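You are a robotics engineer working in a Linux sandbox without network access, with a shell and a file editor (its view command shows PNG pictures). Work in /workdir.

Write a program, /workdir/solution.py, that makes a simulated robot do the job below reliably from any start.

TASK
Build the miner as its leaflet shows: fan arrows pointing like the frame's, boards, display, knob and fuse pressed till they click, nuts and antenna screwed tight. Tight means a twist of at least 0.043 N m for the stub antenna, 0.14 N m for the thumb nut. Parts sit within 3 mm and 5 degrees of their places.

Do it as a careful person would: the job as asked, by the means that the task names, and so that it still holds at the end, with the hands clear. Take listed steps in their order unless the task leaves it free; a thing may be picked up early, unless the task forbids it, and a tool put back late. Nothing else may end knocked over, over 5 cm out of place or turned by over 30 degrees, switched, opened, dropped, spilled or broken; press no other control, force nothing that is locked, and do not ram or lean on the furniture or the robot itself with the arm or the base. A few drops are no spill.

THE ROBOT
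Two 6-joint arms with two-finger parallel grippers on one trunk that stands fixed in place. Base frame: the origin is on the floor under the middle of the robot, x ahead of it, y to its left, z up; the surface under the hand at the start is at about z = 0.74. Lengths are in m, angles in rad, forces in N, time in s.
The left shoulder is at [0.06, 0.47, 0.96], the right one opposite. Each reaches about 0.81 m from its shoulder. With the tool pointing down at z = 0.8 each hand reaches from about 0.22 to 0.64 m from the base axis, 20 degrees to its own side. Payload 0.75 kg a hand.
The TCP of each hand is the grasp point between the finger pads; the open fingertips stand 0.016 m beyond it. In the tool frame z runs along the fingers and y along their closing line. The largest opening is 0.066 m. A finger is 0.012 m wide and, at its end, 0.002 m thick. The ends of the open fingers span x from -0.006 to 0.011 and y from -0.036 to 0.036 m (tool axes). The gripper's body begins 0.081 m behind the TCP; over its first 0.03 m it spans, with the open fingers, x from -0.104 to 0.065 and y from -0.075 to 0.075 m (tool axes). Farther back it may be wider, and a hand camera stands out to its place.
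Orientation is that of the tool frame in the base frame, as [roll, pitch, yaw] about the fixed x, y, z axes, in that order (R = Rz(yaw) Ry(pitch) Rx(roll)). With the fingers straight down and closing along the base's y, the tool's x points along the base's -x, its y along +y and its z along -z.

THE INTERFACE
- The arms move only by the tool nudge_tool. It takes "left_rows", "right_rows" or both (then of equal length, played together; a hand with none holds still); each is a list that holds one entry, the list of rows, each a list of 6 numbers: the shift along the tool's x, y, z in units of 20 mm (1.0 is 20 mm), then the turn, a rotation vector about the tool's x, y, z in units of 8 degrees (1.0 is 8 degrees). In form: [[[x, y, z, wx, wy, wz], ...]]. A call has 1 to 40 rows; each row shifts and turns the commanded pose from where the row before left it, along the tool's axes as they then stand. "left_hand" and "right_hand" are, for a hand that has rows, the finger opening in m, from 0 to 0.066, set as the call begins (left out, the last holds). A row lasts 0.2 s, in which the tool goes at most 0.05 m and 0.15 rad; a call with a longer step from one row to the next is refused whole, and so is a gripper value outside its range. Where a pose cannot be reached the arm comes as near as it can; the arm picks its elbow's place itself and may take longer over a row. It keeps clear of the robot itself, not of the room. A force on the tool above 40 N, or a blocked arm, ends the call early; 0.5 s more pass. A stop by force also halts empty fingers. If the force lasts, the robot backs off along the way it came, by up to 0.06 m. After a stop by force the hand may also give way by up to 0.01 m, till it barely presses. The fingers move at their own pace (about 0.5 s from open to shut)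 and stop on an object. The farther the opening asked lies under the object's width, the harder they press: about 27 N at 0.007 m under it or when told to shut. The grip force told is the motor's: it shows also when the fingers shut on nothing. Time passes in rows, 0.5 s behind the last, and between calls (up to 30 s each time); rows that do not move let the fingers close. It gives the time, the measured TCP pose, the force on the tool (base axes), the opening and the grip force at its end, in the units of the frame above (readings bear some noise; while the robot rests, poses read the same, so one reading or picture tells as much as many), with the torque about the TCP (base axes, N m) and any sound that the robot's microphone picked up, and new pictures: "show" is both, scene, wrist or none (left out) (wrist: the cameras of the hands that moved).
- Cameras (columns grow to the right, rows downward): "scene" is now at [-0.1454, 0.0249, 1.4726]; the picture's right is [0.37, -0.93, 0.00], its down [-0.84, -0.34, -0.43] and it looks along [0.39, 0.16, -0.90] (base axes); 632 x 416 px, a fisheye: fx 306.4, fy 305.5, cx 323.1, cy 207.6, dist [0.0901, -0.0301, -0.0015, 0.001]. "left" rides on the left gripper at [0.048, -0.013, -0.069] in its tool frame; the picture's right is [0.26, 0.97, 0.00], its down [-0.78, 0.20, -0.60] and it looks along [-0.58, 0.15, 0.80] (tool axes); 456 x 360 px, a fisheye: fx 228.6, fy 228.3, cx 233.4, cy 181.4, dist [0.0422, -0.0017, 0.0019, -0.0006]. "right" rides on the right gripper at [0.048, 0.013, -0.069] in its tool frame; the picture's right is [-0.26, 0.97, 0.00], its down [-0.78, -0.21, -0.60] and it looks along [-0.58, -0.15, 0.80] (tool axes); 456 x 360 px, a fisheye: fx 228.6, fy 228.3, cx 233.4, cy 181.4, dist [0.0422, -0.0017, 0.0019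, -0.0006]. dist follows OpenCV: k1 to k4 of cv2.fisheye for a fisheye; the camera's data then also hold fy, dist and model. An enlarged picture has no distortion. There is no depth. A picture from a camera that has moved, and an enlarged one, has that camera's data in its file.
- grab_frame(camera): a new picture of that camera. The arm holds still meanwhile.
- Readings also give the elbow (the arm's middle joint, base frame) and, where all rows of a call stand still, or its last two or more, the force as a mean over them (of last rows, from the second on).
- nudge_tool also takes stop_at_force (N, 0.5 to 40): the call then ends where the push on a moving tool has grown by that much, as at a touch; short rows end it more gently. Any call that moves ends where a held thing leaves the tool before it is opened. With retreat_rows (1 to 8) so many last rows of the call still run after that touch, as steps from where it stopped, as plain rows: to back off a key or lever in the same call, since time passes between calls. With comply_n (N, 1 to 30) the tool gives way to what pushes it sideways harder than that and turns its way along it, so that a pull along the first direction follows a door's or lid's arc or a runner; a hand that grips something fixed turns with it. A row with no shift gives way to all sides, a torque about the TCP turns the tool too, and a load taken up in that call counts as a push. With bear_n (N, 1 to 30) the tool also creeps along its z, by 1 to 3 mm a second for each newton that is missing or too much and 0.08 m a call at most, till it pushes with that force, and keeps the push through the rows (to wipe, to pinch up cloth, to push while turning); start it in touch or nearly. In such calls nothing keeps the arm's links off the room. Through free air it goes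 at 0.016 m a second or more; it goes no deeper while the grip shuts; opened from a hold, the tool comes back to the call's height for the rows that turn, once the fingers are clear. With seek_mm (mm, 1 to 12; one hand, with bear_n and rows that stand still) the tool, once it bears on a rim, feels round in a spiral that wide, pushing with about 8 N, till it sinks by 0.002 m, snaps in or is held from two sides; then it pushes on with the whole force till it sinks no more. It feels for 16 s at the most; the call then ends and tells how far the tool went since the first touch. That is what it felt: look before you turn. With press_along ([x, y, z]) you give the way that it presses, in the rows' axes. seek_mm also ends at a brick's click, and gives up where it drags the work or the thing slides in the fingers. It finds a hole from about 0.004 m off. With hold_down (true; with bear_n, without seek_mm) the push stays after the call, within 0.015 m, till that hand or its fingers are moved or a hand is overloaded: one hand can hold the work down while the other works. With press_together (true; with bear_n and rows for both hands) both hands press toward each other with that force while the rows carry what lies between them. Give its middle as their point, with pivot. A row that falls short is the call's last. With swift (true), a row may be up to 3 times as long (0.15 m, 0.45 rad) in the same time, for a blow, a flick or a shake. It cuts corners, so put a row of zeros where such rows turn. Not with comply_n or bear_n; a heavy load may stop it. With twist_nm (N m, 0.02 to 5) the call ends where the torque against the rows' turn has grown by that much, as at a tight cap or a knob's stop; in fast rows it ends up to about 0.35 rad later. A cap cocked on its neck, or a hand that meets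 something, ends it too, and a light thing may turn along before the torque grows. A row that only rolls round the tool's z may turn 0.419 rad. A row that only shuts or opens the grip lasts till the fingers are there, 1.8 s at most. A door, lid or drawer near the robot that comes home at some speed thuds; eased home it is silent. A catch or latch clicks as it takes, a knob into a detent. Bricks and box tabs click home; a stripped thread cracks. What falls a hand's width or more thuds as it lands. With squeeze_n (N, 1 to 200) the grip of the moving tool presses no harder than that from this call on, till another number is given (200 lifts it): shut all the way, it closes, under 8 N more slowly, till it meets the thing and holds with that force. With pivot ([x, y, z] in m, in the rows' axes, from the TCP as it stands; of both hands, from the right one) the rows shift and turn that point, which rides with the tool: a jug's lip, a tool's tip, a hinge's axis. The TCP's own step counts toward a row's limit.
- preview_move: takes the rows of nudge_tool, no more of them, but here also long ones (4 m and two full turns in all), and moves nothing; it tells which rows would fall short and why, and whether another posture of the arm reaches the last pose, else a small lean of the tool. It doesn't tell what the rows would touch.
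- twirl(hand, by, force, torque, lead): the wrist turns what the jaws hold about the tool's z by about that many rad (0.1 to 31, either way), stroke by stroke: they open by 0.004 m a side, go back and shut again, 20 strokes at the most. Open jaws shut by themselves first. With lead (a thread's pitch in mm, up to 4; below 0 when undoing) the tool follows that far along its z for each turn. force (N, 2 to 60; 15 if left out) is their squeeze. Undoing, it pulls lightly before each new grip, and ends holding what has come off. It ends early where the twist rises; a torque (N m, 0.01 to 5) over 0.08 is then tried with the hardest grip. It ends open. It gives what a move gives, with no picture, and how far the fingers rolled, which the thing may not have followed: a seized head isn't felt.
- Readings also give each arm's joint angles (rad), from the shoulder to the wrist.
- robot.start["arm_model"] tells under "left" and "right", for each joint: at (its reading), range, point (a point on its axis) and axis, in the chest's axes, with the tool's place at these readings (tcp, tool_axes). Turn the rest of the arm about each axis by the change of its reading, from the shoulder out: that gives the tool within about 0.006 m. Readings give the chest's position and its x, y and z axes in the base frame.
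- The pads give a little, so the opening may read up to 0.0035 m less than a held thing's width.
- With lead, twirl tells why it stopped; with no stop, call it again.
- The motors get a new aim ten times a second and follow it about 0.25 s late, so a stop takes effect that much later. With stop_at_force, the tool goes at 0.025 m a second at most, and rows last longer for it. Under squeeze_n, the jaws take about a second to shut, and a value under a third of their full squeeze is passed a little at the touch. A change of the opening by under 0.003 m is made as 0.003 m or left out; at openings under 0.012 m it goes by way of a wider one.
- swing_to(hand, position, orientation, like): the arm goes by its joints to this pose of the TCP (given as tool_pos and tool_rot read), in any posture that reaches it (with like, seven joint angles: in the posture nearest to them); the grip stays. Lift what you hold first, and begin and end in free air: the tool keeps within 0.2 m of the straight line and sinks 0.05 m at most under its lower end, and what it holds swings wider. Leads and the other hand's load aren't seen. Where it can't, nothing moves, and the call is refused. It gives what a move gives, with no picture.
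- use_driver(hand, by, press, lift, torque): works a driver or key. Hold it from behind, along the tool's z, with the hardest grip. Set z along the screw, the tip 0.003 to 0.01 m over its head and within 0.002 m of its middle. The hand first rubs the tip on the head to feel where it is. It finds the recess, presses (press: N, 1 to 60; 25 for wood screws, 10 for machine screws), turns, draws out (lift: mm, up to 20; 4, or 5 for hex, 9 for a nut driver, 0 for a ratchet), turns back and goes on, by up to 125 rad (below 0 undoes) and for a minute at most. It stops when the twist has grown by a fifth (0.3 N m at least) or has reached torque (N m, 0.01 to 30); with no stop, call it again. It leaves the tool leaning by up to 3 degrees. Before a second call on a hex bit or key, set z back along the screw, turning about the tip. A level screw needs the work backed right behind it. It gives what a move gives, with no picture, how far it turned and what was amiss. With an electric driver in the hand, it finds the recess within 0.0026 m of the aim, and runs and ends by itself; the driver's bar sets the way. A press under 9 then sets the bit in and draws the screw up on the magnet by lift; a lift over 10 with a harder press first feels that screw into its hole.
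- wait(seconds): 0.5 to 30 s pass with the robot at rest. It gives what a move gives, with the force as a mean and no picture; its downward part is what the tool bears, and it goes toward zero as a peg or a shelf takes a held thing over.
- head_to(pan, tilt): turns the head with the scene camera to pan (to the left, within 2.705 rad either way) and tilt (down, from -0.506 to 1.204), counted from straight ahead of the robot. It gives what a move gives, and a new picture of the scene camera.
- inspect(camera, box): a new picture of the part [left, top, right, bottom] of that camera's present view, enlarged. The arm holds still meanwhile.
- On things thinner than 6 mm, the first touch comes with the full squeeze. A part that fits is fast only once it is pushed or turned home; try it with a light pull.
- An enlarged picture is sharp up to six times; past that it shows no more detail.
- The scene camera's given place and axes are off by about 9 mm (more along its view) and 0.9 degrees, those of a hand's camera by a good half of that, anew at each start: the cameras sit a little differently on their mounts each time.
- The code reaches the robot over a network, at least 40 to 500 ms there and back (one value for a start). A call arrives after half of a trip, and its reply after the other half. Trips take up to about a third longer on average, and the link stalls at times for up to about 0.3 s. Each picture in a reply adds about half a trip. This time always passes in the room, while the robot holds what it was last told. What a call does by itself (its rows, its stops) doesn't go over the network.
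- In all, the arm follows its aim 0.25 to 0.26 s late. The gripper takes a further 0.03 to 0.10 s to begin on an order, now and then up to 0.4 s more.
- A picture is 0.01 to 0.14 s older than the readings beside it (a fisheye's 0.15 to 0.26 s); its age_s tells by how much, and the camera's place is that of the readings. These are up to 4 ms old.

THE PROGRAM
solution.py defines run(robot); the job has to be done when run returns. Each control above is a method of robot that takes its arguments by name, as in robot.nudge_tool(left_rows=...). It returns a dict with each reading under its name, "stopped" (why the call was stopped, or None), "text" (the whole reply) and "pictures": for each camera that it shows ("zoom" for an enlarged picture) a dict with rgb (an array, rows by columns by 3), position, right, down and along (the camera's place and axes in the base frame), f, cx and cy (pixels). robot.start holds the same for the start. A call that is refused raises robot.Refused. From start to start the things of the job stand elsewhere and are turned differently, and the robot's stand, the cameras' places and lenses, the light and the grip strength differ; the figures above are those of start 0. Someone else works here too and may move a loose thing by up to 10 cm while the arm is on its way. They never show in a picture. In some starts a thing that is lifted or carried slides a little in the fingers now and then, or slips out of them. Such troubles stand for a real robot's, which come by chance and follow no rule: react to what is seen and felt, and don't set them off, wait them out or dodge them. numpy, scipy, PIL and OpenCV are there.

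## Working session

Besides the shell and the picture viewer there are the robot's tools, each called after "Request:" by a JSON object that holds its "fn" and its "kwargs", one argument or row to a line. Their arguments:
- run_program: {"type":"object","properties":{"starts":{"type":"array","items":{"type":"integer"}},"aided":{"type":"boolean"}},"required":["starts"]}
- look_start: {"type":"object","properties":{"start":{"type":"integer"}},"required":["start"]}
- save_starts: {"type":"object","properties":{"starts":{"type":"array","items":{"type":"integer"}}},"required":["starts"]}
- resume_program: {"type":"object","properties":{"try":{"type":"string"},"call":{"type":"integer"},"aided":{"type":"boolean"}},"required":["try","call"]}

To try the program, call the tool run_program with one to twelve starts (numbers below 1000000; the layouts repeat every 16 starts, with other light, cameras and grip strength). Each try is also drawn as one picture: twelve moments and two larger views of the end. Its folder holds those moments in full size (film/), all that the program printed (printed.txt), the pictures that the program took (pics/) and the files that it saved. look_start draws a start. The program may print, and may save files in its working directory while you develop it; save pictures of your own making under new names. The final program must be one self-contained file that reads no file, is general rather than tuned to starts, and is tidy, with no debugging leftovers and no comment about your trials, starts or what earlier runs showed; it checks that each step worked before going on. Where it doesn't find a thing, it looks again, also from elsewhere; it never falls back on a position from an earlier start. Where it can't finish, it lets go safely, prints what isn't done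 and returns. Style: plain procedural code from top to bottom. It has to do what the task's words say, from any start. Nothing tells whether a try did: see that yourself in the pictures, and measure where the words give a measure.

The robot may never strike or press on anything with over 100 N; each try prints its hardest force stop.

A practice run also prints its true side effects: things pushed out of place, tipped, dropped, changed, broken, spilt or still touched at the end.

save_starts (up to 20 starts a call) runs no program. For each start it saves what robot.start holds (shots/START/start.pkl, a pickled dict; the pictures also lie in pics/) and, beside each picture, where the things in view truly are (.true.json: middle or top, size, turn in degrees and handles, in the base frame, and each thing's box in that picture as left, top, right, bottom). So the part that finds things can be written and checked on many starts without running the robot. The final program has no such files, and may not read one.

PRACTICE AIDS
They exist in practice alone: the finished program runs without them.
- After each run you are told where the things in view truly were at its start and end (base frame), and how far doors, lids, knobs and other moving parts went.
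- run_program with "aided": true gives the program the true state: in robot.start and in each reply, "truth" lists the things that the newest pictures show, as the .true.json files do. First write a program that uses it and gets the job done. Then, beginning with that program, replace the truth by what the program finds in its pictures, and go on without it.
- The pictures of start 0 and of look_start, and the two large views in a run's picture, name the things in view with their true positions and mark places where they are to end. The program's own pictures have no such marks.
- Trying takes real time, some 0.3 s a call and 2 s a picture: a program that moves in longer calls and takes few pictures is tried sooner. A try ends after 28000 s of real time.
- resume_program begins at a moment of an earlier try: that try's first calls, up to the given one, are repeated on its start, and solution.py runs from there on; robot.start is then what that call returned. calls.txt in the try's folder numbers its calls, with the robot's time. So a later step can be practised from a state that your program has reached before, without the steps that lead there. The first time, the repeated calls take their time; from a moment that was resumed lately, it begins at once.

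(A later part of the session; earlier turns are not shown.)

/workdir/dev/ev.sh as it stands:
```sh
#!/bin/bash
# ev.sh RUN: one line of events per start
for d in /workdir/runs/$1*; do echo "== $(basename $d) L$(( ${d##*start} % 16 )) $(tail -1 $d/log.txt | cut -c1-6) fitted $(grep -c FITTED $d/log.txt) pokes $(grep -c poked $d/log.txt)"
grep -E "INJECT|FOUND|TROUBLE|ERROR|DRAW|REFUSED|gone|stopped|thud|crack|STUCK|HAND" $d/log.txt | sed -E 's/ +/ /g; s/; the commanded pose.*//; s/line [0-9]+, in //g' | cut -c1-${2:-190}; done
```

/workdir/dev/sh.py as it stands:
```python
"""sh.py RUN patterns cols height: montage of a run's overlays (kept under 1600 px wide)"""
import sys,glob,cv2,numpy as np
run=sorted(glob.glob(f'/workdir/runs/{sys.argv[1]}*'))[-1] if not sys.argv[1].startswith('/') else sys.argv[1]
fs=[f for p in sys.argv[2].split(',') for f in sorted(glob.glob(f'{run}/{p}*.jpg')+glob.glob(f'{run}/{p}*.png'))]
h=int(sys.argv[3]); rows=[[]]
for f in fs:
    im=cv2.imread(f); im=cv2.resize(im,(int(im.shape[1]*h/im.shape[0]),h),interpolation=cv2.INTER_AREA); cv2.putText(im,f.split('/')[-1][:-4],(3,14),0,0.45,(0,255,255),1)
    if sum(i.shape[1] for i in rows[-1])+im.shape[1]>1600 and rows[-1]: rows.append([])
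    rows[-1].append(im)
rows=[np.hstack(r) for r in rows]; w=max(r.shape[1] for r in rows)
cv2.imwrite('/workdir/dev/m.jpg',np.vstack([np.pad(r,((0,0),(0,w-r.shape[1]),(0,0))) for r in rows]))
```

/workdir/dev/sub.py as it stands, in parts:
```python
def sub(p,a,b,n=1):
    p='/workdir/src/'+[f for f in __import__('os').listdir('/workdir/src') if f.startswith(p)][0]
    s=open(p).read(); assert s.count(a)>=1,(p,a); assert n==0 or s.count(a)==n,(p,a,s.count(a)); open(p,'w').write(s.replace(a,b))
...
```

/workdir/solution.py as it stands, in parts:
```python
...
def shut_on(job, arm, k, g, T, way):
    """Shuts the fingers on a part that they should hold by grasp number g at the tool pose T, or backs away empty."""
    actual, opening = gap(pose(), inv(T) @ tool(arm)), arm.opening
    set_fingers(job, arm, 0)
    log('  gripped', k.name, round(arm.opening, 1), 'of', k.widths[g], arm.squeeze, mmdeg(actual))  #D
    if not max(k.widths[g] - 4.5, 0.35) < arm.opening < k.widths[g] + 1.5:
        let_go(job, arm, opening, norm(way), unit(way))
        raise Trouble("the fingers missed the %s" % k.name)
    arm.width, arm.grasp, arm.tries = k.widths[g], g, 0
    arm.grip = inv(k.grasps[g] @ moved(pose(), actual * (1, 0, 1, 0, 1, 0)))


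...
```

View /workdir/dev/m.jpg

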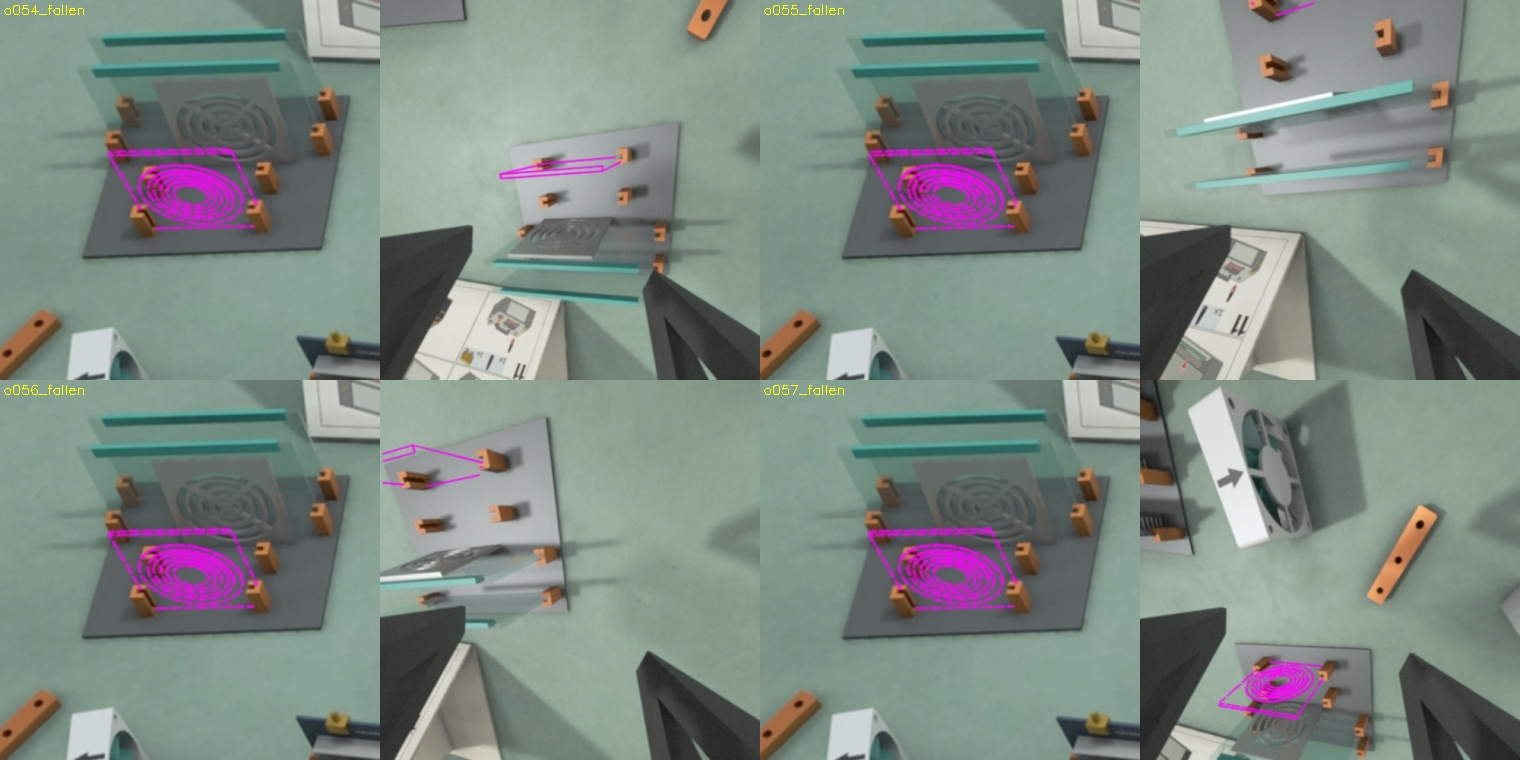

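```bash
cd /workdir; python3 - <<'E'
exec(open('dev/sub.py').read())
sub('75','arm.opening < k.widths[g] + 1.5:','arm.opening < k.widths[g] * (1 if k.fine[g] else 1.04) + 1.5:')
E
sed -e "s/^NAMES = .*/NAMES = ['hash board']/" dev/t_inj2.py > dev/t_inj3.py; python3 build.py dev/t_inj3.py; grep -n "1.04" solution.py; cat src/55_motion.py
```

```text
2525:    if not max(k.widths[g] - 4.5, 0.35) < arm.opening < k.widths[g] * (1 if k.fine[g] else 1.04) + 1.5:

# ---------------------------------------------------------------- talking to the robot

def read_pose(reply, name):
    return pose(reply[name + "_tool_pos"], Rotation.from_euler("xyz", reply[name + "_tool_rot"]).as_matrix())


def take_readings(job, reply):
    for arm in job.arms:
        told = np.delete(reply[arm.name + "_joint angles"], 2)
        solved = joints_for(arm.side, read_pose(reply, arm.name))
        arm.q = solved if np.abs(solved - told).max() < 1.0 * DEG else told
        arm.opening = reply[arm.name + "_opening"] / MM
        arm.squeeze = reply[arm.name + "_finger_force"]
        arm.force = np.array(reply[arm.name + "_contact_force"])
        arm.twist = reply[arm.name + "_torque"][2]


def call(job, control, **arguments):
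    reply = getattr(job.robot, control)(**arguments)
    called(job, control, arguments, reply)  #D
    if control != "inspect":
        take_readings(job, reply)
        job.clicks += "snap" in reply["text"] or "click" in reply["text"]
        for arm in job.arms:
            arm.sure = arm.sure and arm.name + " hand out of reach" not in reply["text"]
            if reply["stopped"]:
                lose_aim(arm)
    return reply


def tool(arm):
    return true_tool(arm, arm.q)


def other(job, arm):
    return job.arms[arm is job.arms[0]]


# ---------------------------------------------------------------- moving an arm

def on_grid(T):
    """A pose as the robot stores it, so that the commanded pose can be followed without drift."""
    angles = np.round(Rotation.from_matrix(T[:3, :3]).as_euler("xyz"), 3)
    return np.round(T[:3, 3], 4), angles


def aim_pose(arm, aim):
    p, angles = on_grid(tool_at(arm.side, aim))
    return pose(p, Rotation.from_euler("xyz", angles).as_matrix())


def rows_to(A, B):
    step = gap(A, B)
    n = int(max(norm(step[:3]) / 0.048, norm(step[3:]) / 0.145)) + 1
    rows = []
    for k in range(n):
        R = moved(A, step * k / n)[:3, :3]
        rows.append(np.r_[R.T @ step[:3] / 0.02, R.T @ step[3:] / (8 * DEG)] / n)
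    return rows


def play(job, arm, aims, rest=1, opening=None, **options):
    """Commands the joint angles `aims`, a row each, and then stands still for `rest` rows."""
    rows = []
    for aim in aims:
        rows += rows_to(aim_pose(arm, arm.aim), aim_pose(arm, aim))
        arm.aim = aim
    rows += [np.zeros(6)] * rest
    if opening is not None:
        options[arm.name + "_hand"] = float(np.clip(opening, 0, 66)) * MM
    while rows:
        reply = call(job, "nudge_tool", **{arm.name + "_rows": [np.array(rows[:40]).tolist()]}, **options)
        rows = rows[40:]
        if reply["stopped"]:
            break
    return reply


def lose_aim(arm):
    """After the robot has moved the command by itself, it is known only from the readings."""
    arm.goal, arm.lead, arm.sure = arm.q.copy(), np.zeros(6), False
    arm.aim = arm.goal - sag(arm.side, arm.goal)


def lead_to(arm, q):
    """The command for the next posture, which lies ahead of it by the joints' sag and friction."""
    arm.lead = np.clip(arm.lead + 3 * (q - arm.goal), -PLAY, PLAY)
    arm.goal = q
    return q - sag(arm.side, q) + arm.lead


def check_move(job, mover, reply):
    """Raises Trouble if a hand has lost its load, or if something has held up the arm that moved."""
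    stop = reply["stopped"] or ""
    for arm in job.arms:
        told = "left the" in stop and "(" + other(job, arm).name not in stop
        if arm.held and (told or arm.opening < max(arm.width - 6, 0.35)):
            thing, arm.held = arm.held, None
            thing.T = tool(arm) @ arm.grip
            lose(job, thing)
            raise Trouble("the %s has slipped from the %s hand" % (thing.name, arm.name))
    if (stop and "left the" not in stop) or norm((tool(mover) - true_tool(mover, mover.goal))[:3, 3]) > 30 * MM:
        lose_aim(mover)
        raise Trouble("something is in the way of the %s arm" % mover.name)


def glide(job, arm, q):
    """Goes straight to a posture by the joints, which is exact and also makes the commanded pose known."""
    aim = lead_to(arm, q)
    p, angles = on_grid(tool_at(arm.side, aim))
    try:
        reply = call(job, "swing_to", hand=arm.name, position=p.tolist(), orientation=angles.tolist(),
                     like=np.insert(aim, 2, 0).tolist())
        if not reply["stopped"]:
            arm.aim, arm.sure = aim, True
    except job.robot.Refused:
        log('  REFUSED')  #D
        reply = play(job, arm, np.linspace(arm.aim, aim, int(np.abs(aim - arm.aim).max() / 0.13) + 2)[1:])
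        if "out of reach" in reply["text"]:
            lose_aim(arm)
            raise Trouble("the %s arm comes too near the robot" % arm.name)
    check_move(job, arm, reply)


def follow(job, arm, path, calm=False, **options):
    """Takes the joints through a path of postures.

    With `calm` the command falls back at the end, so that the arm does not creep on while pictures are taken."""
    if not arm.sure:
        glide(job, arm, arm.goal)
    aims = [lead_to(arm, q) for q in path]
    if calm:
        aims += [aims[-1]] * 3 + [aims[-1] - 0.8 * arm.lead]
        arm.lead = 0.2 * arm.lead
    check_move(job, arm, play(job, arm, aims, **options))


def eased(n):
    t = np.arange(1, n + 1) / n
    return t - 0.8 * np.sin(2 * np.pi * t) / (2 * np.pi)


def straight(arm, start, T, pace):
    """The postures of a straight line between two tool poses, about `pace` millimetres apart."""
    step = gap(start, T)
    n = int(max(norm(step[:3]) / (pace * MM), norm(step[3:]) / min(0.08, pace * DEG))) + 1
    return posture(arm, np.array([moved(start, t * step) for t in eased(n)]))


def line(job, arm, *stations, pace=8, **options):
    """Goes in straight lines through some tool poses."""
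    path = np.vstack([straight(arm, A, B, pace) for A, B in zip((true_tool(arm, arm.goal), *stations), stations)])
    if leeway(arm, path).min() < -0.1:
        raise Trouble("a straight move leaves the arm's reach")
    follow(job, arm, path, **options)


def set_fingers(job, arm, opening, rows=4, **options):
    return play(job, arm, [], rest=rows, opening=opening, **options)


def nudge(job, arm, shift):
    glide(job, arm, posture(arm, shifted(true_tool(arm, arm.goal), shift * MM)))


def lack(arm, T, points):
    """How far some points of the tool are beside, and how far over, where they would be at the pose T, in millimetres."""
    error = (apply(tool(arm), points) - apply(T, points)) / MM
    return norm(error[:, :2]).max(), error[:, 2].mean()


def arrive(job, arm, T, points, within):
    """Comes down to the tool pose T, again and again, till the readings put `points` where they belong.

    Each stroke turns every joint through its friction in the same way, so what it lacks repeats and can be learnt."""
    down = posture(arm, T) - posture(arm, raised(T, 9))
    way = np.where((down < -0.1 * DEG) & (np.arange(6) != 1), -1, 1)
    stroke = way * np.maximum(way * down, LEAST_STROKE)
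    for k in range(10):
        q = posture(arm, moved(T, arm.bias))
        glide(job, arm, q - stroke)
        glide(job, arm, q)
        aside, over = lack(arm, T, points)
        log('    arrive', k, round(over, 1), round(aside, 1))  #D
        if aside < within * (1 + 0.1 * k) and abs(over) < 1.2:
            return
        if k and max(aside, over) > (12 if k == 1 else 5):
            raise Trouble("something is in the way of the %s hand" % arm.name)
        arm.bias = np.clip(arm.bias + max(1 / (k + 1), 0.3) * gap(tool(arm), T), -MOST_BIAS, MOST_BIAS)


def ease_off(job, arm, q):
    """Takes the push off a hand that touches something in the posture q."""
    arm.goal, arm.lead = q, np.zeros(6)
    glide(job, arm, q)


def bear(job, arm, q, force, **options):
    """Commands the posture q and as much beyond it as the joints give way when the tool pushes with `force`."""
    reached = tool_at(arm.side, q + np.vstack([np.zeros(6), 1e-5 * np.eye(6)]))
    tips = carried(reached, FINGERTIPS[None, :3, 3])[:, 0]
    torque = (tips[1:] - tips[0]) @ force / 1e-5
    aim = q - sag(arm.side, q) + torque / STIFFNESS + np.clip(torque / STIFFNESS, -PLAY, PLAY)
    return play(job, arm, arm.aim + eased(3)[:, None] * (aim - arm.aim), **options)
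```

Request:
{"fn": "run_program", "kwargs": {
  "starts": [16,19,24,26,21,30],
  "aided": true
}}

```text
start 16: the program ran to its end; ended at 707 s after 295 calls; force stops 0; side effects: none; picture: runs/105_start16/film.png
truly, at the start (base frame, m): miner frame middle [0.415, 0.1, 0.786], turned -90.0 degrees; case fan middle [0.554, 0.406, 0.77], turned -65.0 degrees; case fan middle [0.279, 0.442, 0.77], turned -6.0 degrees; fan guard middle [0.402, 0.287, 0.78], turned -96.0 degrees; fan guard middle [0.43, 0.285, 0.78], turned -96.0 degrees; copper bus bar middle [0.508, -0.003, 0.744], turned 111.0 degrees; copper bus bar middle [0.516, 0.052, 0.744], turned -116.0 degrees; side panel middle [0.457, 0.282, 0.784], turned -96.0 degrees; side panel middle [0.485, 0.279, 0.784], turned -96.0 degrees; top deck middle [0.47, -0.131, 0.766], turned -95.0 degrees; hash board middle [0.213, 0.251, 0.78], turned -103.0 degrees; hash board middle [0.248, 0.243, 0.78], turned -103.0 degrees; hash board middle [0.283, 0.235, 0.78], turned -103.0 degrees; thumb nut middle [0.458, -0.375, 0.746], turned -81.0 degrees; thumb nut middle [0.565, -0.134, 0.746], turned 134.0 degrees; control board middle [0.36, -0.132, 0.748], turned 22.0 degrees
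truly, at the end (base frame, m): miner frame middle [0.285, 0.041, 0.786], turned 90.0 degrees; case fan middle [0.554, 0.406, 0.77], turned -65.0 degrees; case fan middle [0.279, 0.442, 0.77], turned -6.0 degrees; fan guard middle [0.402, 0.287, 0.78], turned -96.0 degrees; fan guard middle [0.43, 0.285, 0.78], turned -96.0 degrees; copper bus bar middle [0.508, -0.003, 0.744], turned 111.0 degrees; copper bus bar middle [0.516, 0.052, 0.744], turned -116.0 degrees; side panel middle [0.457, 0.282, 0.784], turned -96.0 degrees; side panel middle [0.485, 0.279, 0.784], turned -96.0 degrees; top deck middle [0.47, -0.131, 0.766], turned -95.0 degrees; hash board middle [0.266, 0.041, 0.786], turned 90.0 degrees; hash board middle [0.257, 0.244, 0.78], turned -102.0 degrees; hash board middle [0.288, 0.041, 0.786], turned 90.0 degrees; thumb nut middle [0.565, -0.134, 0.746], turned 134.0 degrees; control board middle [0.36, -0.132, 0.748], turned 22.0 degrees; display module middle [0.61, -0.321, 0.744], turned 60.0 degrees
['hash board'] {'fan guard': 2, 'hash board': 2} [2]

start 19: the program ran to its end; ended at 731 s after 270 calls; force stops 0; side effects: none; picture: runs/105_start19/film.png
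truly, at the start (base frame, m): miner frame middle [0.426, 0.095, 0.786], turned 28.0 degrees; case fan middle [0.433, 0.546, 0.77], turned -71.0 degrees; case fan middle [0.563, 0.434, 0.77], turned -16.0 degrees; fan guard middle [0.434, 0.285, 0.78], turned -79.0 degrees; fan guard middle [0.462, 0.29, 0.78], turned -79.0 degrees; copper bus bar middle [0.567, -0.178, 0.744], turned -53.0 degrees; side panel middle [0.489, 0.295, 0.784], turned -79.0 degrees; side panel middle [0.517, 0.301, 0.784], turned -79.0 degrees; top deck middle [0.372, -0.371, 0.763], turned -168.0 degrees; hash board middle [0.202, 0.307, 0.78], turned -96.0 degrees; hash board middle [0.238, 0.303, 0.78], turned -96.0 degrees; hash board middle [0.274, 0.3, 0.78], turned -96.0 degrees; thumb nut middle [0.492, -0.023, 0.746], turned -169.0 degrees; control board middle [0.437, -0.131, 0.75], turned -67.0 degrees; display module middle [0.63, -0.198, 0.744], turned 19.0 degrees; speed knob middle [0.34, -0.043, 0.747], turned -88.0 degrees
truly, at the end (base frame, m): miner frame middle [0.301, 0.035, 0.786], turned 15.0 degrees; case fan middle [0.433, 0.546, 0.77], turned -71.0 degrees; case fan middle [0.563, 0.434, 0.77], turned -16.0 degrees; fan guard middle [0.434, 0.285, 0.78], turned -79.0 degrees; fan guard middle [0.462, 0.29, 0.78], turned -79.0 degrees; copper bus bar middle [0.422, -0.416, 0.744], turned 43.0 degrees; copper bus bar middle [0.567, -0.178, 0.744], turned -53.0 degrees; side panel middle [0.489, 0.295, 0.784], turned -79.0 degrees; side panel middle [0.517, 0.301, 0.784], turned -79.0 degrees; top deck middle [0.372, -0.371, 0.763], turned -168.0 degrees; hash board middle [0.199, 0.3, 0.78], turned -89.0 degrees; hash board middle [0.235, 0.301, 0.78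], turned -89.0 degrees; hash board middle [0.253, 0.295, 0.773], turned -89.0 degrees; thumb nut middle [0.492, -0.023, 0.746], turned -169.0 degrees; control board middle [0.437, -0.131, 0.75], turned -67.0 degrees; display module middle [0.63, -0.198, 0.744], turned 19.0 degrees
['hash board'] {'fan guard': 2, 'hash board': 1} [0]

start 24: the program ran to its end; ended at 530 s after 196 calls; force stops 0; side effects: none; picture: runs/105_start24/film.png
truly, at the start (base frame, m): miner frame middle [0.415, 0.0, 0.786], turned -90.0 degrees; case fan middle [0.374, 0.339, 0.77], turned -18.0 degrees; case fan middle [0.672, 0.359, 0.77], turned -86.0 degrees; fan guard middle [0.462, 0.257, 0.78], turned -81.0 degrees; fan guard middle [0.489, 0.261, 0.78], turned -81.0 degrees; copper bus bar middle [0.314, -0.068, 0.744], turned 87.0 degrees; copper bus bar middle [0.372, -0.22, 0.744], turned -52.0 degrees; side panel middle [0.517, 0.266, 0.784], turned -81.0 degrees; side panel middle [0.545, 0.27, 0.784], turned -81.0 degrees; top deck middle [0.694, -0.261, 0.761], turned 29.0 degrees; hash board middle [0.259, 0.162, 0.78], turned -89.0 degrees; hash board middle [0.295, 0.162, 0.78], turned -89.0 degrees; hash board middle [0.331, 0.163, 0.78], turned -89.0 degrees; thumb nut middle [0.499, 0.094, 0.746], turned 157.0 degrees; control board middle [0.511, -0.023, 0.748], turned -13.0 degrees; speed knob middle [0.47, -0.346, 0.747], turned -30.0 degrees
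truly, at the end (base frame, m): miner frame middle [0.3, 0.019, 0.786], turned 0.0 degrees; case fan middle [0.374, 0.339, 0.77], turned -18.0 degrees; case fan middle [0.672, 0.359, 0.77], turned -86.0 degrees; fan guard middle [0.462, 0.257, 0.78], turned -81.0 degrees; fan guard middle [0.489, 0.261, 0.78], turned -81.0 degrees; copper bus bar middle [0.314, -0.068, 0.744], turned 87.0 degrees; copper bus bar middle [0.372, -0.22, 0.744], turned -52.0 degrees; side panel middle [0.517, 0.266, 0.784], turned -81.0 degrees; side panel middle [0.545, 0.27, 0.784], turned -81.0 degrees; top deck middle [0.694, -0.261, 0.761], turned 29.0 degrees; hash board middle [0.3, 0.015, 0.786], turned 0.0 degrees; hash board middle [0.294, 0.164, 0.78], turned -89.0 degrees; hash board middle [0.33, 0.164, 0.78], turned -89.0 degrees; thumb nut middle [0.499, 0.094, 0.746], turned 157.0 degrees; control board middle [0.511, -0.023, 0.748], turned -13.0 degrees; display module middle [0.584, -0.414, 0.744], turned 59.0 degrees
['hash board'] {'fan guard': 1, 'hash board': 1} [1]

start 26: the program ran to its end; ended at 464 s after 182 calls; force stops 0; side effects: none; picture: runs/105_start26/film.png
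truly, at the start (base frame, m): miner frame middle [0.418, 0.038, 0.786], turned -157.0 degrees; case fan middle [0.413, 0.396, 0.77], turned 73.0 degrees; case fan middle [0.517, 0.47, 0.77], turned -53.0 degrees; fan guard middle [0.444, 0.266, 0.78], turned -95.0 degrees; fan guard middle [0.472, 0.264, 0.78], turned -95.0 degrees; copper bus bar middle [0.532, -0.063, 0.744], turned 97.0 degrees; copper bus bar middle [0.265, -0.38, 0.744], turned 164.0 degrees; side panel middle [0.5, 0.261, 0.784], turned -95.0 degrees; side panel middle [0.528, 0.259, 0.784], turned -95.0 degrees; top deck middle [0.425, -0.276, 0.761], turned -100.0 degrees; hash board middle [0.293, 0.265, 0.78], turned -97.0 degrees; hash board middle [0.329, 0.26, 0.78], turned -97.0 degrees; hash board middle [0.365, 0.256, 0.78], turned -97.0 degrees; thumb nut middle [0.547, 0.113, 0.746], turned 85.0 degrees; thumb nut middle [0.418, -0.101, 0.746], turned 98.0 degrees; control board middle [0.3, -0.476, 0.748], turned 93.0 degrees
truly, at the end (base frame, m): miner frame middle [0.283, 0.043, 0.786], turned 90.0 degrees; case fan middle [0.413, 0.396, 0.77], turned 73.0 degrees; case fan middle [0.517, 0.47, 0.77], turned -53.0 degrees; fan guard middle [0.444, 0.266, 0.78], turned -95.0 degrees; fan guard middle [0.472, 0.264, 0.78], turned -95.0 degrees; copper bus bar middle [0.532, -0.063, 0.744], turned 97.0 degrees; copper bus bar middle [0.265, -0.38, 0.744], turned 164.0 degrees; side panel middle [0.5, 0.261, 0.784], turned -95.0 degrees; side panel middle [0.528, 0.259, 0.784], turned -95.0 degrees; top deck middle [0.425, -0.276, 0.761], turned -100.0 degrees; hash board middle [0.294, 0.264, 0.78], turned -96.0 degrees; hash board middle [0.286, 0.044, 0.786], turned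 90.0 degrees; hash board middle [0.365, 0.256, 0.78], turned -96.0 degrees; thumb nut middle [0.547, 0.113, 0.746], turned 85.0 degrees; thumb nut middle [0.418, -0.101, 0.746], turned 98.0 degrees; control board middle [0.3, -0.476, 0.748], turned 93.0 degrees
['hash board'] {'fan guard': 1, 'hash board': 1} [1]

start 21: the program ran to its end; ended at 544 s after 214 calls; force stops 0; side effects: none; picture: runs/105_start21/film.png
truly, at the start (base frame, m): miner frame middle [0.491, -0.066, 0.786], turned -83.0 degrees; case fan middle [0.326, 0.345, 0.77], turned 48.0 degrees; case fan middle [0.672, 0.205, 0.77], turned 98.0 degrees; fan guard middle [0.486, 0.195, 0.78], turned -92.0 degrees; fan guard middle [0.514, 0.194, 0.78], turned -92.0 degrees; copper bus bar middle [0.727, -0.369, 0.744], turned -134.0 degrees; copper bus bar middle [0.612, -0.078, 0.744], turned 17.0 degrees; side panel middle [0.542, 0.193, 0.784], turned -92.0 degrees; side panel middle [0.57, 0.192, 0.784], turned -92.0 degrees; top deck middle [0.486, -0.228, 0.763], turned 7.0 degrees; hash board middle [0.312, 0.201, 0.78], turned -120.0 degrees; hash board middle [0.343, 0.183, 0.78], turned -120.0 degrees; hash board middle [0.374, 0.165, 0.78], turned -120.0 degrees; thumb nut middle [0.601, 0.014, 0.746], turned -155.0 degrees; thumb nut middle [0.649, -0.38, 0.746], turned 143.0 degrees; control board middle [0.255, -0.426, 0.758], turned 151.0 degrees
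truly, at the end (base frame, m): miner frame middle [0.278, 0.003, 0.786], turned 75.0 degrees; case fan middle [0.326, 0.345, 0.77], turned 48.0 degrees; case fan middle [0.672, 0.205, 0.77], turned 98.0 degrees; fan guard middle [0.486, 0.195, 0.78], turned -92.0 degrees; fan guard middle [0.514, 0.194, 0.78], turned -92.0 degrees; copper bus bar middle [0.727, -0.369, 0.744], turned -134.0 degrees; copper bus bar middle [0.612, -0.078, 0.744], turned 17.0 degrees; side panel middle [0.542, 0.193, 0.784], turned -92.0 degrees; side panel middle [0.57, 0.192, 0.784], turned -92.0 degrees; top deck middle [0.486, -0.228, 0.763], turned 7.0 degrees; hash board middle [0.303, -0.004, 0.786], turned 75.0 degrees; hash board middle [0.349, 0.175, 0.78], turned -120.0 degrees; hash board middle [0.38, 0.157, 0.78], turned -120.0 degrees; thumb nut middle [0.601, 0.014, 0.746], turned -155.0 degrees; thumb nut middle [0.649, -0.38, 0.746], turned 143.0 degrees; control board middle [0.255, -0.426, 0.758], turned 151.0 degrees
['hash board'] {'fan guard': 1, 'hash board': 1} [1]

start 30: the program ran to its end; ended at 736 s after 272 calls; force stops 0; side effects: none; picture: runs/105_start30/film.png
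truly, at the start (base frame, m): miner frame middle [0.415, -0.1, 0.786], turned -90.0 degrees; case fan middle [0.396, 0.284, 0.77], turned 166.0 degrees; case fan middle [0.53, 0.304, 0.77], turned -47.0 degrees; fan guard middle [0.455, 0.129, 0.78], turned -82.0 degrees; fan guard middle [0.483, 0.133, 0.78], turned -82.0 degrees; copper bus bar middle [0.284, -0.057, 0.744], turned 91.0 degrees; copper bus bar middle [0.537, -0.106, 0.744], turned -17.0 degrees; side panel middle [0.511, 0.136, 0.784], turned -82.0 degrees; side panel middle [0.539, 0.14, 0.784], turned -82.0 degrees; top deck middle [0.424, -0.573, 0.754], turned -5.0 degrees; hash board middle [0.258, 0.107, 0.78], turned -61.0 degrees; hash board middle [0.29, 0.125, 0.78], turned -61.0 degrees; hash board middle [0.321, 0.142, 0.78], turned -61.0 degrees; thumb nut middle [0.349, -0.244, 0.746], turned -41.0 degrees; thumb nut middle [0.418, -0.374, 0.746], turned 48.0 degrees; control board middle [0.594, -0.377, 0.748], turned 123.0 degrees
truly, at the end (base frame, m): miner frame middle [0.299, -0.02, 0.786], turned 0.0 degrees; case fan middle [0.396, 0.284, 0.77], turned 166.0 degrees; case fan middle [0.53, 0.304, 0.77], turned -47.0 degrees; fan guard middle [0.455, 0.129, 0.78], turned -82.0 degrees; fan guard middle [0.483, 0.133, 0.78], turned -82.0 degrees; copper bus bar middle [0.269, -0.275, 0.744], turned -150.0 degrees; copper bus bar middle [0.537, -0.106, 0.744], turned -17.0 degrees; side panel middle [0.511, 0.136, 0.784], turned -82.0 degrees; side panel middle [0.539, 0.14, 0.784], turned -82.0 degrees; top deck middle [0.424, -0.573, 0.754], turned -5.0 degrees; hash board middle [0.299, -0.024, 0.786], turned 0.0 degrees; hash board middle [0.299, -0.002, 0.786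], turned 0.0 degrees; hash board middle [0.318, 0.145, 0.78], turned -62.0 degrees; thumb nut middle [0.349, -0.244, 0.746], turned -41.0 degrees; thumb nut middle [0.418, -0.374, 0.746], turned 48.0 degrees; control board middle [0.594, -0.377, 0.748], turned 123.0 degrees
['hash board'] {'fan guard': 1, 'hash board': 2} [2]
```

```bash
cd /workdir; dev/ev.sh 105 150 | grep -v "call \|HAND at"; grep -E "PLAN|gripped|TROUBLE|pinches|FOUND|INJECT" runs/105_start19/log.txt | cut -c1-200 | tail -32; ls runs/105_start19 | grep -v "^cp_" | tr '\n' ' '
```

```text
== 105_start16 L0 [ 580] fitted 2 pokes 2
[ 162] DRAW board rack [12.66 0. 0. ] [58. 58. 57.18 58. 56.39]
[ 335] INJECT hash board [0.222, 0.249, 0.852] from [0.22 0.25 0.74]
[ 335] TROUBLE the hash board has slipped from the left hand
[ 421] FOUND hash board [198. 257. 788.] up [-0. 0.66 0.75] snapped False False 0.57
[ 467] TROUBLE the hash board has slipped from the left hand
[ 511] FOUND hash board [395. 438. 747.] up [0. 1. 0.] snapped True False 1.1
== 105_start19 L3 [ 654] fitted 0 pokes 0
[ 176] DRAW board rack [20.72 0. 0. ] [86. 87.18 86. 88.39 87.58]
[ 260] INJECT hash board [0.295, 0.294, 0.818] from [0.29 0.3 0.74]
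[ 261] TROUBLE the hash board has slipped from the left hand
[ 353] FOUND hash board [271. 297. 774.] up [-0.02 0.48 0.88] snapped False False 0.35
[ 407] TROUBLE the fingers missed the hash board
[ 537] TROUBLE the fingers missed the hash board
[ 557] TROUBLE the fingers missed the hash board
[ 577] TROUBLE the fingers missed the hash board
[ 626] FOUND hash board [254. 296. 775.] up [0. 0.48 0.88] snapped False False 0.51
[ 654] TROUBLE the fingers missed the hash board
[ 654] STUCK hash board
== 105_start21 L5 [ 473] fitted 1 pokes 1
[ 275] INJECT hash board [0.314, 0.198, 0.826] from [0.32 0.2 0.75]
[ 275] TROUBLE the hash board has slipped from the left hand
[ 377] FOUND hash board [283. 216. 752.] up [-0. 0.99 -0.11] snapped False False 0.65
[ 437] REFUSED
[ 438] REFUSED
== 105_start24 L8 [ 452] fitted 1 pokes 1
[ 272] INJECT hash board [0.261, 0.167, 0.819] from [0.26 0.16 0.74]
[ 272] TROUBLE the hash board has slipped from the left hand
[ 355] FOUND hash board [225. 163. 748.] up [ 0. 1. -0.09] snapped False False 0.56
== 105_start26 L10 [ 415] fitted 1 pokes 1
[ 254] INJECT hash board [0.295, 0.261, 0.801] from [0.3 0.26 0.74]
[ 254] TROUBLE the hash board has slipped from the left hand
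[ 376] FOUND hash board [291. 263. 781.] up [0. 0.05 1. ] snapped False True 0.35
== 105_start30 L14 [ 517] fitted 2 pokes 2
[ 351] INJECT hash board [0.299, 0.104, 0.824] from [0.29 0.13 0.75]
[ 352] TROUBLE the hash board has slipped from the left hand
[ 435] FOUND hash board [257. 104. 762.] up [ 0.29 0.96 -0. ] snapped False False 1.17
[ 185]   gripped hash board 0.7 of 1.7 33.0 [-0.22  0.13  0.21 -0.28 -0.01 -0.14]
[ 194] PLAN set_down frame left {'grasp': np.int64(0)} cost 2.0 [0.43 0.1 ] [array([0.3 , 0.04, 0.74])]
[ 203]   gripped frame 6.9 of 7.6 32.6 [-0.25 -0.55  0.11  0.41 -0.12 -0.15]
[ 252] PLAN fit_part hash board left {'grasp': np.int64(0)} cost 0.0 [0.29 0.3 ] []
[ 257]   gripped hash board 0.7 of 1.7 32.9 [ 0.61 -0.02  0.05 -0.33  0.06 -0.59]
[ 260] INJECT hash board [0.295, 0.294, 0.818] from [0.29 0.3  0.74]
[ 261] TROUBLE the hash board has slipped from the left hand
[ 353]   FOUND hash board [271. 297. 774.] up [-0.02  0.48  0.88] snapped False False 0.35
[ 390]   pinches hash board Counter({np.float64(10.0): 8, np.float64(56.4): 2})
[ 392] PLAN hand_over hash board left {'grasp': np.int64(147), 'next_grasp': np.int64(7), 'room': np.float64(0.01378403094841322)} cost 17.6 [0.29 0.29] [array([0.48, 0.14, 0.9 ])]
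[ 405]   gripped hash board 0.0 of 56.4 22.8 [ 0.69  0.65 -0.89 -0.08  0.17 -0.24]
[ 407] TROUBLE the fingers missed the hash board
[ 526] PLAN fit_part hash board left {'grasp': np.int64(5)} cost 0.0 [0.25 0.3 ] []
[ 535]   gripped hash board 8.6 of 1.7 33.3 [-0.34 -0.08  0.43  0.13  0.02 -0.46]
[ 537] TROUBLE the fingers missed the hash board
[ 548] PLAN fit_part hash board left {'grasp': np.int64(0)} cost 0.1 [0.25 0.3 ] []
[ 556]   gripped hash board 8.3 of 1.7 32.8 [ 0.12  1.41 -0.14 -0.07  0.34 -0.23]
[ 557] TROUBLE the fingers missed the hash board
[ 568] PLAN fit_part hash board left {'grasp': np.int64(1)} cost 0.4 [0.24 0.3 ] []
[ 575]   gripped hash board 8.3 of 1.7 33.2 [-0.59 -0.66  0.23  0.08 -0.28 -0.06]
[ 577] TROUBLE the fingers missed the hash board
[ 626]   FOUND hash board [254. 296. 775.] up [0.   0.48 0.88] snapped False False 0.51
[ 638]   pinches hash board Counter({np.float64(10.0): 19, np.float64(56.4): 2})
[ 640] PLAN hand_over hash board left {'grasp': np.int64(410), 'next_grasp': np.int64(4), 'room': np.float64(0.00606969068872892)} cost 14.0 [0.28 0.3 ] [array([0.46, 0.15, 0.89])]
[ 653]   gripped hash board 15.5 of 10.0 33.2 [ 0.23 -0.24 -0.26  0.01 -0.22 -0.08]
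[ 654] TROUBLE the fingers missed the hash board
calls.txt f045.pkl f049.pkl f050.pkl f051.pkl f052.pkl f053.pkl f054.pkl f064.pkl film film.png log.txt o001_survey.jpg o002_fing.jpg o003_fing.jpg o004_fing.jpg o005_fing.jpg o006_frame.jpg o007_frame.jpg o008_frame.jpg o009_frame.jpg o010_frame.jpg o011_frame.jpg o012_frame.jpg o013_frame.jpg o014_frame.jpg o015_frame.jpg o016_frame.jpg o017_frame.jpg o018_frame.jpg o019_frame.jpg o020_frame.jpg o021_frame.jpg o022_frame.jpg o023_frame.jpg o024_frame.jpg o025_frame.jpg o026_survey.jpg o027_c80.jpg o028_c80.jpg o029_c91.jpg o030_c91.jpg o031_c102.jpg o032_frame.jpg o033_frame.jpg o034_frame.jpg o035_frame.jpg o036_frame.jpg o037_frame.jpg o038_frame.jpg o039_frame.jpg o040_frame.jpg o041_frame.jpg o042_c132.jpg o043_c132.jpg o044_survey.jpg o045_fallen.jpg o046_c156.jpg o047_c156.jpg o048_survey.jpg o049_fallen.jpg o050_fallen.jpg o051_fallen.jpg o052_fallen.jpg o053_fallen.jpg o054_fallen.jpg o055_c194.jpg o056_c194.jpg o057_survey.jpg o058_c213.jpg o059_c213.jpg o060_survey.jpg o061_c234.jpg o062_c234.jpg o063_survey.jpg o064_fallen.jpg o065_c255.jpg o066_c255.jpg p001.jpg p001.pkl p026.jpg p026.pkl p044.jpg p044.pkl p048.jpg p048.pkl p057.jpg p057.pkl p060.jpg p060.pkl p063.jpg p063.pkl pics printed.txt s027.pkl s028.pkl s029.pkl s030.pkl s031.pkl s042.pkl s043.pkl s046.pkl s047.pkl s055.pkl s056.pkl s058.pkl s059.pkl s061.pkl s062.pkl s065.pkl s066.pkl solution.py 
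```

```bash
cd /workdir; python3 dev/sh.py 105_start19 'o045*,o046*,o047*,o055*,o056*,o064*,o065*,o066*' 300; grep -vE "call |^\s*$" runs/105_start19/log.txt | sed -n '/INJECT/,$p' | cut -c1-170 | grep -vE "arrive|rival" | head -70
```

```text
[ 260] INJECT hash board [0.295, 0.294, 0.818] from [0.29 0.3  0.74]
[ 261] TROUBLE the hash board has slipped from the left hand
[ 272]   group board rack [-1.03 -0.81  0.29 -0.14  0.16  0.03] 0.6125972049395161
[ 272]   group panel rack [-0.26  0.02  0.11 -0.07  0.02 -0.01] 0.7160302607408396
[ 272]   group frame [-0.05  0.14  0.22  0.04 -0.05  0.03] 0.7389655695888586
[ 275]   survey lacking ['thumb nut'] scenery 5 strange 0 blind 89
[ 303]   watch [-0.2   0.34  0.92] 0.1999999999997999 2.4812627705116745
[ 353]   FOUND hash board [271. 297. 774.] up [-0.02  0.48  0.88] snapped False False 0.35
[ 390]   pinches hash board Counter({np.float64(10.0): 8, np.float64(56.4): 2})
[ 392] PLAN hand_over hash board left {'grasp': np.int64(147), 'next_grasp': np.int64(7), 'room': np.float64(0.01378403094841322)} cost 17.6 [0.29 0.29] [array([0.48, 0.1
[ 401]     locate 0 [ 0.26 -0.14 -0.96 -0.37  0.26 -0.11] l:0.67/600/w1.0
[ 401]     locate 0 [ 0.   -0.   -0.01 -0.01 -0.02  0.  ] l:0.67/600/w1.0
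[ 403]     descend 0 1.4 4.2 -1
[ 404]     descend 1 1.3 1.7 0
[ 405]     descend 2 1.1 0.8 4
[ 405]   gripped hash board 0.0 of 56.4 22.8 [ 0.69  0.65 -0.89 -0.08  0.17 -0.24]
[ 407] TROUBLE the fingers missed the hash board
[ 416]   group board rack [-9.53 -3.17  0.47 -0.23  0.25  3.98] 0.602865960619369
[ 416]   group panel rack [-0.22  0.12  0.05 -0.03  0.02  0.04] 0.7170695956966318
[ 417]   group frame [-0.02  0.12  0.08 -0.03 -0.06  0.03] 0.7394934212823762
[ 419]    seen thumb nut [284.44 357.67 740.03] -2 0 [0.33 0.4  0.42 0.27 0.95]
[ 419]   survey lacking ['thumb nut'] scenery 4 strange 0 blind 86
[ 435]   watch [-0.24  0.53  0.81] 0.19999999999979995 2.8469818246967202
[ 454]   watch [-0.05  0.58  0.81] 0.19999999999979995 2.7977312039647013
[ 474]   watch [ 0.72 -0.25  0.65] 0.19999999999979998 2.70227903073072
[ 495]   watch [0.14 0.64 0.76] 0.19999999999979984 2.5834319854239673
[ 501]   watch [-0.39  0.65  0.65] 0.19999999999979998 2.7540594876940374
[ 505]   watch [-0.09  0.65  0.76] 0.19999999999979987 2.523245709151194
[ 526] PLAN fit_part hash board left {'grasp': np.int64(5)} cost 0.0 [0.25 0.3 ] []
[ 531]     locate 0 [ 0.6   0.63 -0.05 -0.09 -0.   -0.01] l:0.64/600/w1.0
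[ 531]     locate 0 [ 0.03 -0.04 -0.01 -0.04 -0.02 -0.03] l:0.64/600/w1.0
[ 533]     descend 0 -0.4 0.4 -1
[ 535]   gripped hash board 8.6 of 1.7 33.3 [-0.34 -0.08  0.43  0.13  0.02 -0.46]
[ 537] TROUBLE the fingers missed the hash board
[ 545]   group board rack [-2.41 -0.52  0.27 -0.08  0.21  0.42] 0.6089145879002543
[ 545]   group panel rack [-0.33  0.06  0.13 -0.06  0.05 -0.  ] 0.7238245265564928
[ 545]   group frame [-0.05  0.1   0.14 -0.02 -0.07  0.03] 0.7378734700212175
[ 546]    niche hash board [-0.69 -1.24 -0.94 -0.1  -0.35  0.33] 0.11 518
[ 546]    niche hash board [-1.91  3.31 -1.09 -2.12 -1.18 -0.24] 0.24 600
[ 547]    niche hash board [-2.38  2.89 -1.21 -0.86 -1.69  0.22] 0.24 532
[ 547]    niche hash board [1.74 1.45 1.32 0.89 0.75 0.16] 0.24 586
[ 547]   survey lacking ['thumb nut'] scenery 4 strange 0 blind 86
[ 548] PLAN fit_part hash board left {'grasp': np.int64(0)} cost 0.1 [0.25 0.3 ] []
[ 551]     locate 0 [-1.51 -0.21 -0.06  0.3   0.28  0.39] l:0.70/600/w1.0
[ 551]     locate 0 [-0.13  0.06  0.12  0.07  0.13 -0.02] l:0.71/600/w1.0
[ 553]     descend 0 0.2 1.5 2
[ 556]   gripped hash board 8.3 of 1.7 32.8 [ 0.12  1.41 -0.14 -0.07  0.34 -0.23]
[ 557] TROUBLE the fingers missed the hash board
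[ 565]   group board rack [-4.72 -0.39  0.25 -0.15  0.11  1.76] 0.5829509601957755
[ 565]   group panel rack [-0.32  0.05  0.14 -0.08  0.04 -0.02] 0.7245906130260389
[ 566]   group frame [-0.05  0.16  0.08 -0.   -0.02  0.01] 0.7453779851393131
[ 566]    niche hash board [ 0.75 -1.33 -0.09 -0.04  0.01  0.03] 0.11 518
[ 566]    niche hash board [-2.19  3.33 -1.41 -1.55 -2.13 -0.37] 0.24 600
[ 567]    niche hash board [-2.35  2.92 -1.01 -0.7  -2.09  0.31] 0.24 534
[ 567]    niche hash board [1.83 1.47 1.48 0.77 1.17 0.11] 0.25 593
[ 567]   survey lacking ['thumb nut'] scenery 4 strange 0 blind 86
[ 568] PLAN fit_part hash board left {'grasp': np.int64(1)} cost 0.4 [0.24 0.3 ] []
[ 571]     locate 0 [ 0.69  0.15 -0.03  0.08  0.15 -0.31] l:0.67/600/w1.0
[ 571]     locate 0 [-0.01  0.1  -0.08  0.09  0.02  0.01] l:0.67/600/w1.0
[ 572]     descend 0 -0.1 1.0 0
[ 575]   gripped hash board 8.3 of 1.7 33.2 [-0.59 -0.66  0.23  0.08 -0.28 -0.06]
[ 577] TROUBLE the fingers missed the hash board
[ 586]   group board rack [-2.   -0.32  0.43  0.22  0.23  0.7 ] 0.47489954914509946
[ 586]   group panel rack [-0.28  0.06  0.08 -0.03  0.06  0.01] 0.717509809713924
[ 586]   group frame [-0.13  0.1   0.11 -0.08 -0.02  0.04] 0.7539206567627845
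[ 587]    seen thumb nut [274.59 361.22 740.05] 0 0 [0.38 0.35 0.46 0.75 0.77]
[ 587]    seen thumb nut [275.52 296.03 740.03] -1 0 [0.32 0.24 0.41 1.   1.  ]
[ 587]   survey lacking ['thumb nut'] scenery 6 strange 1 blind 85
[ 605]   watch [ 0.17 -0.15  0.97] 0.19999999999979984 2.4701418117521663
[ 626]   FOUND hash board [254. 296. 775.] up [0.   0.48 0.88] snapped False False 0.51
```

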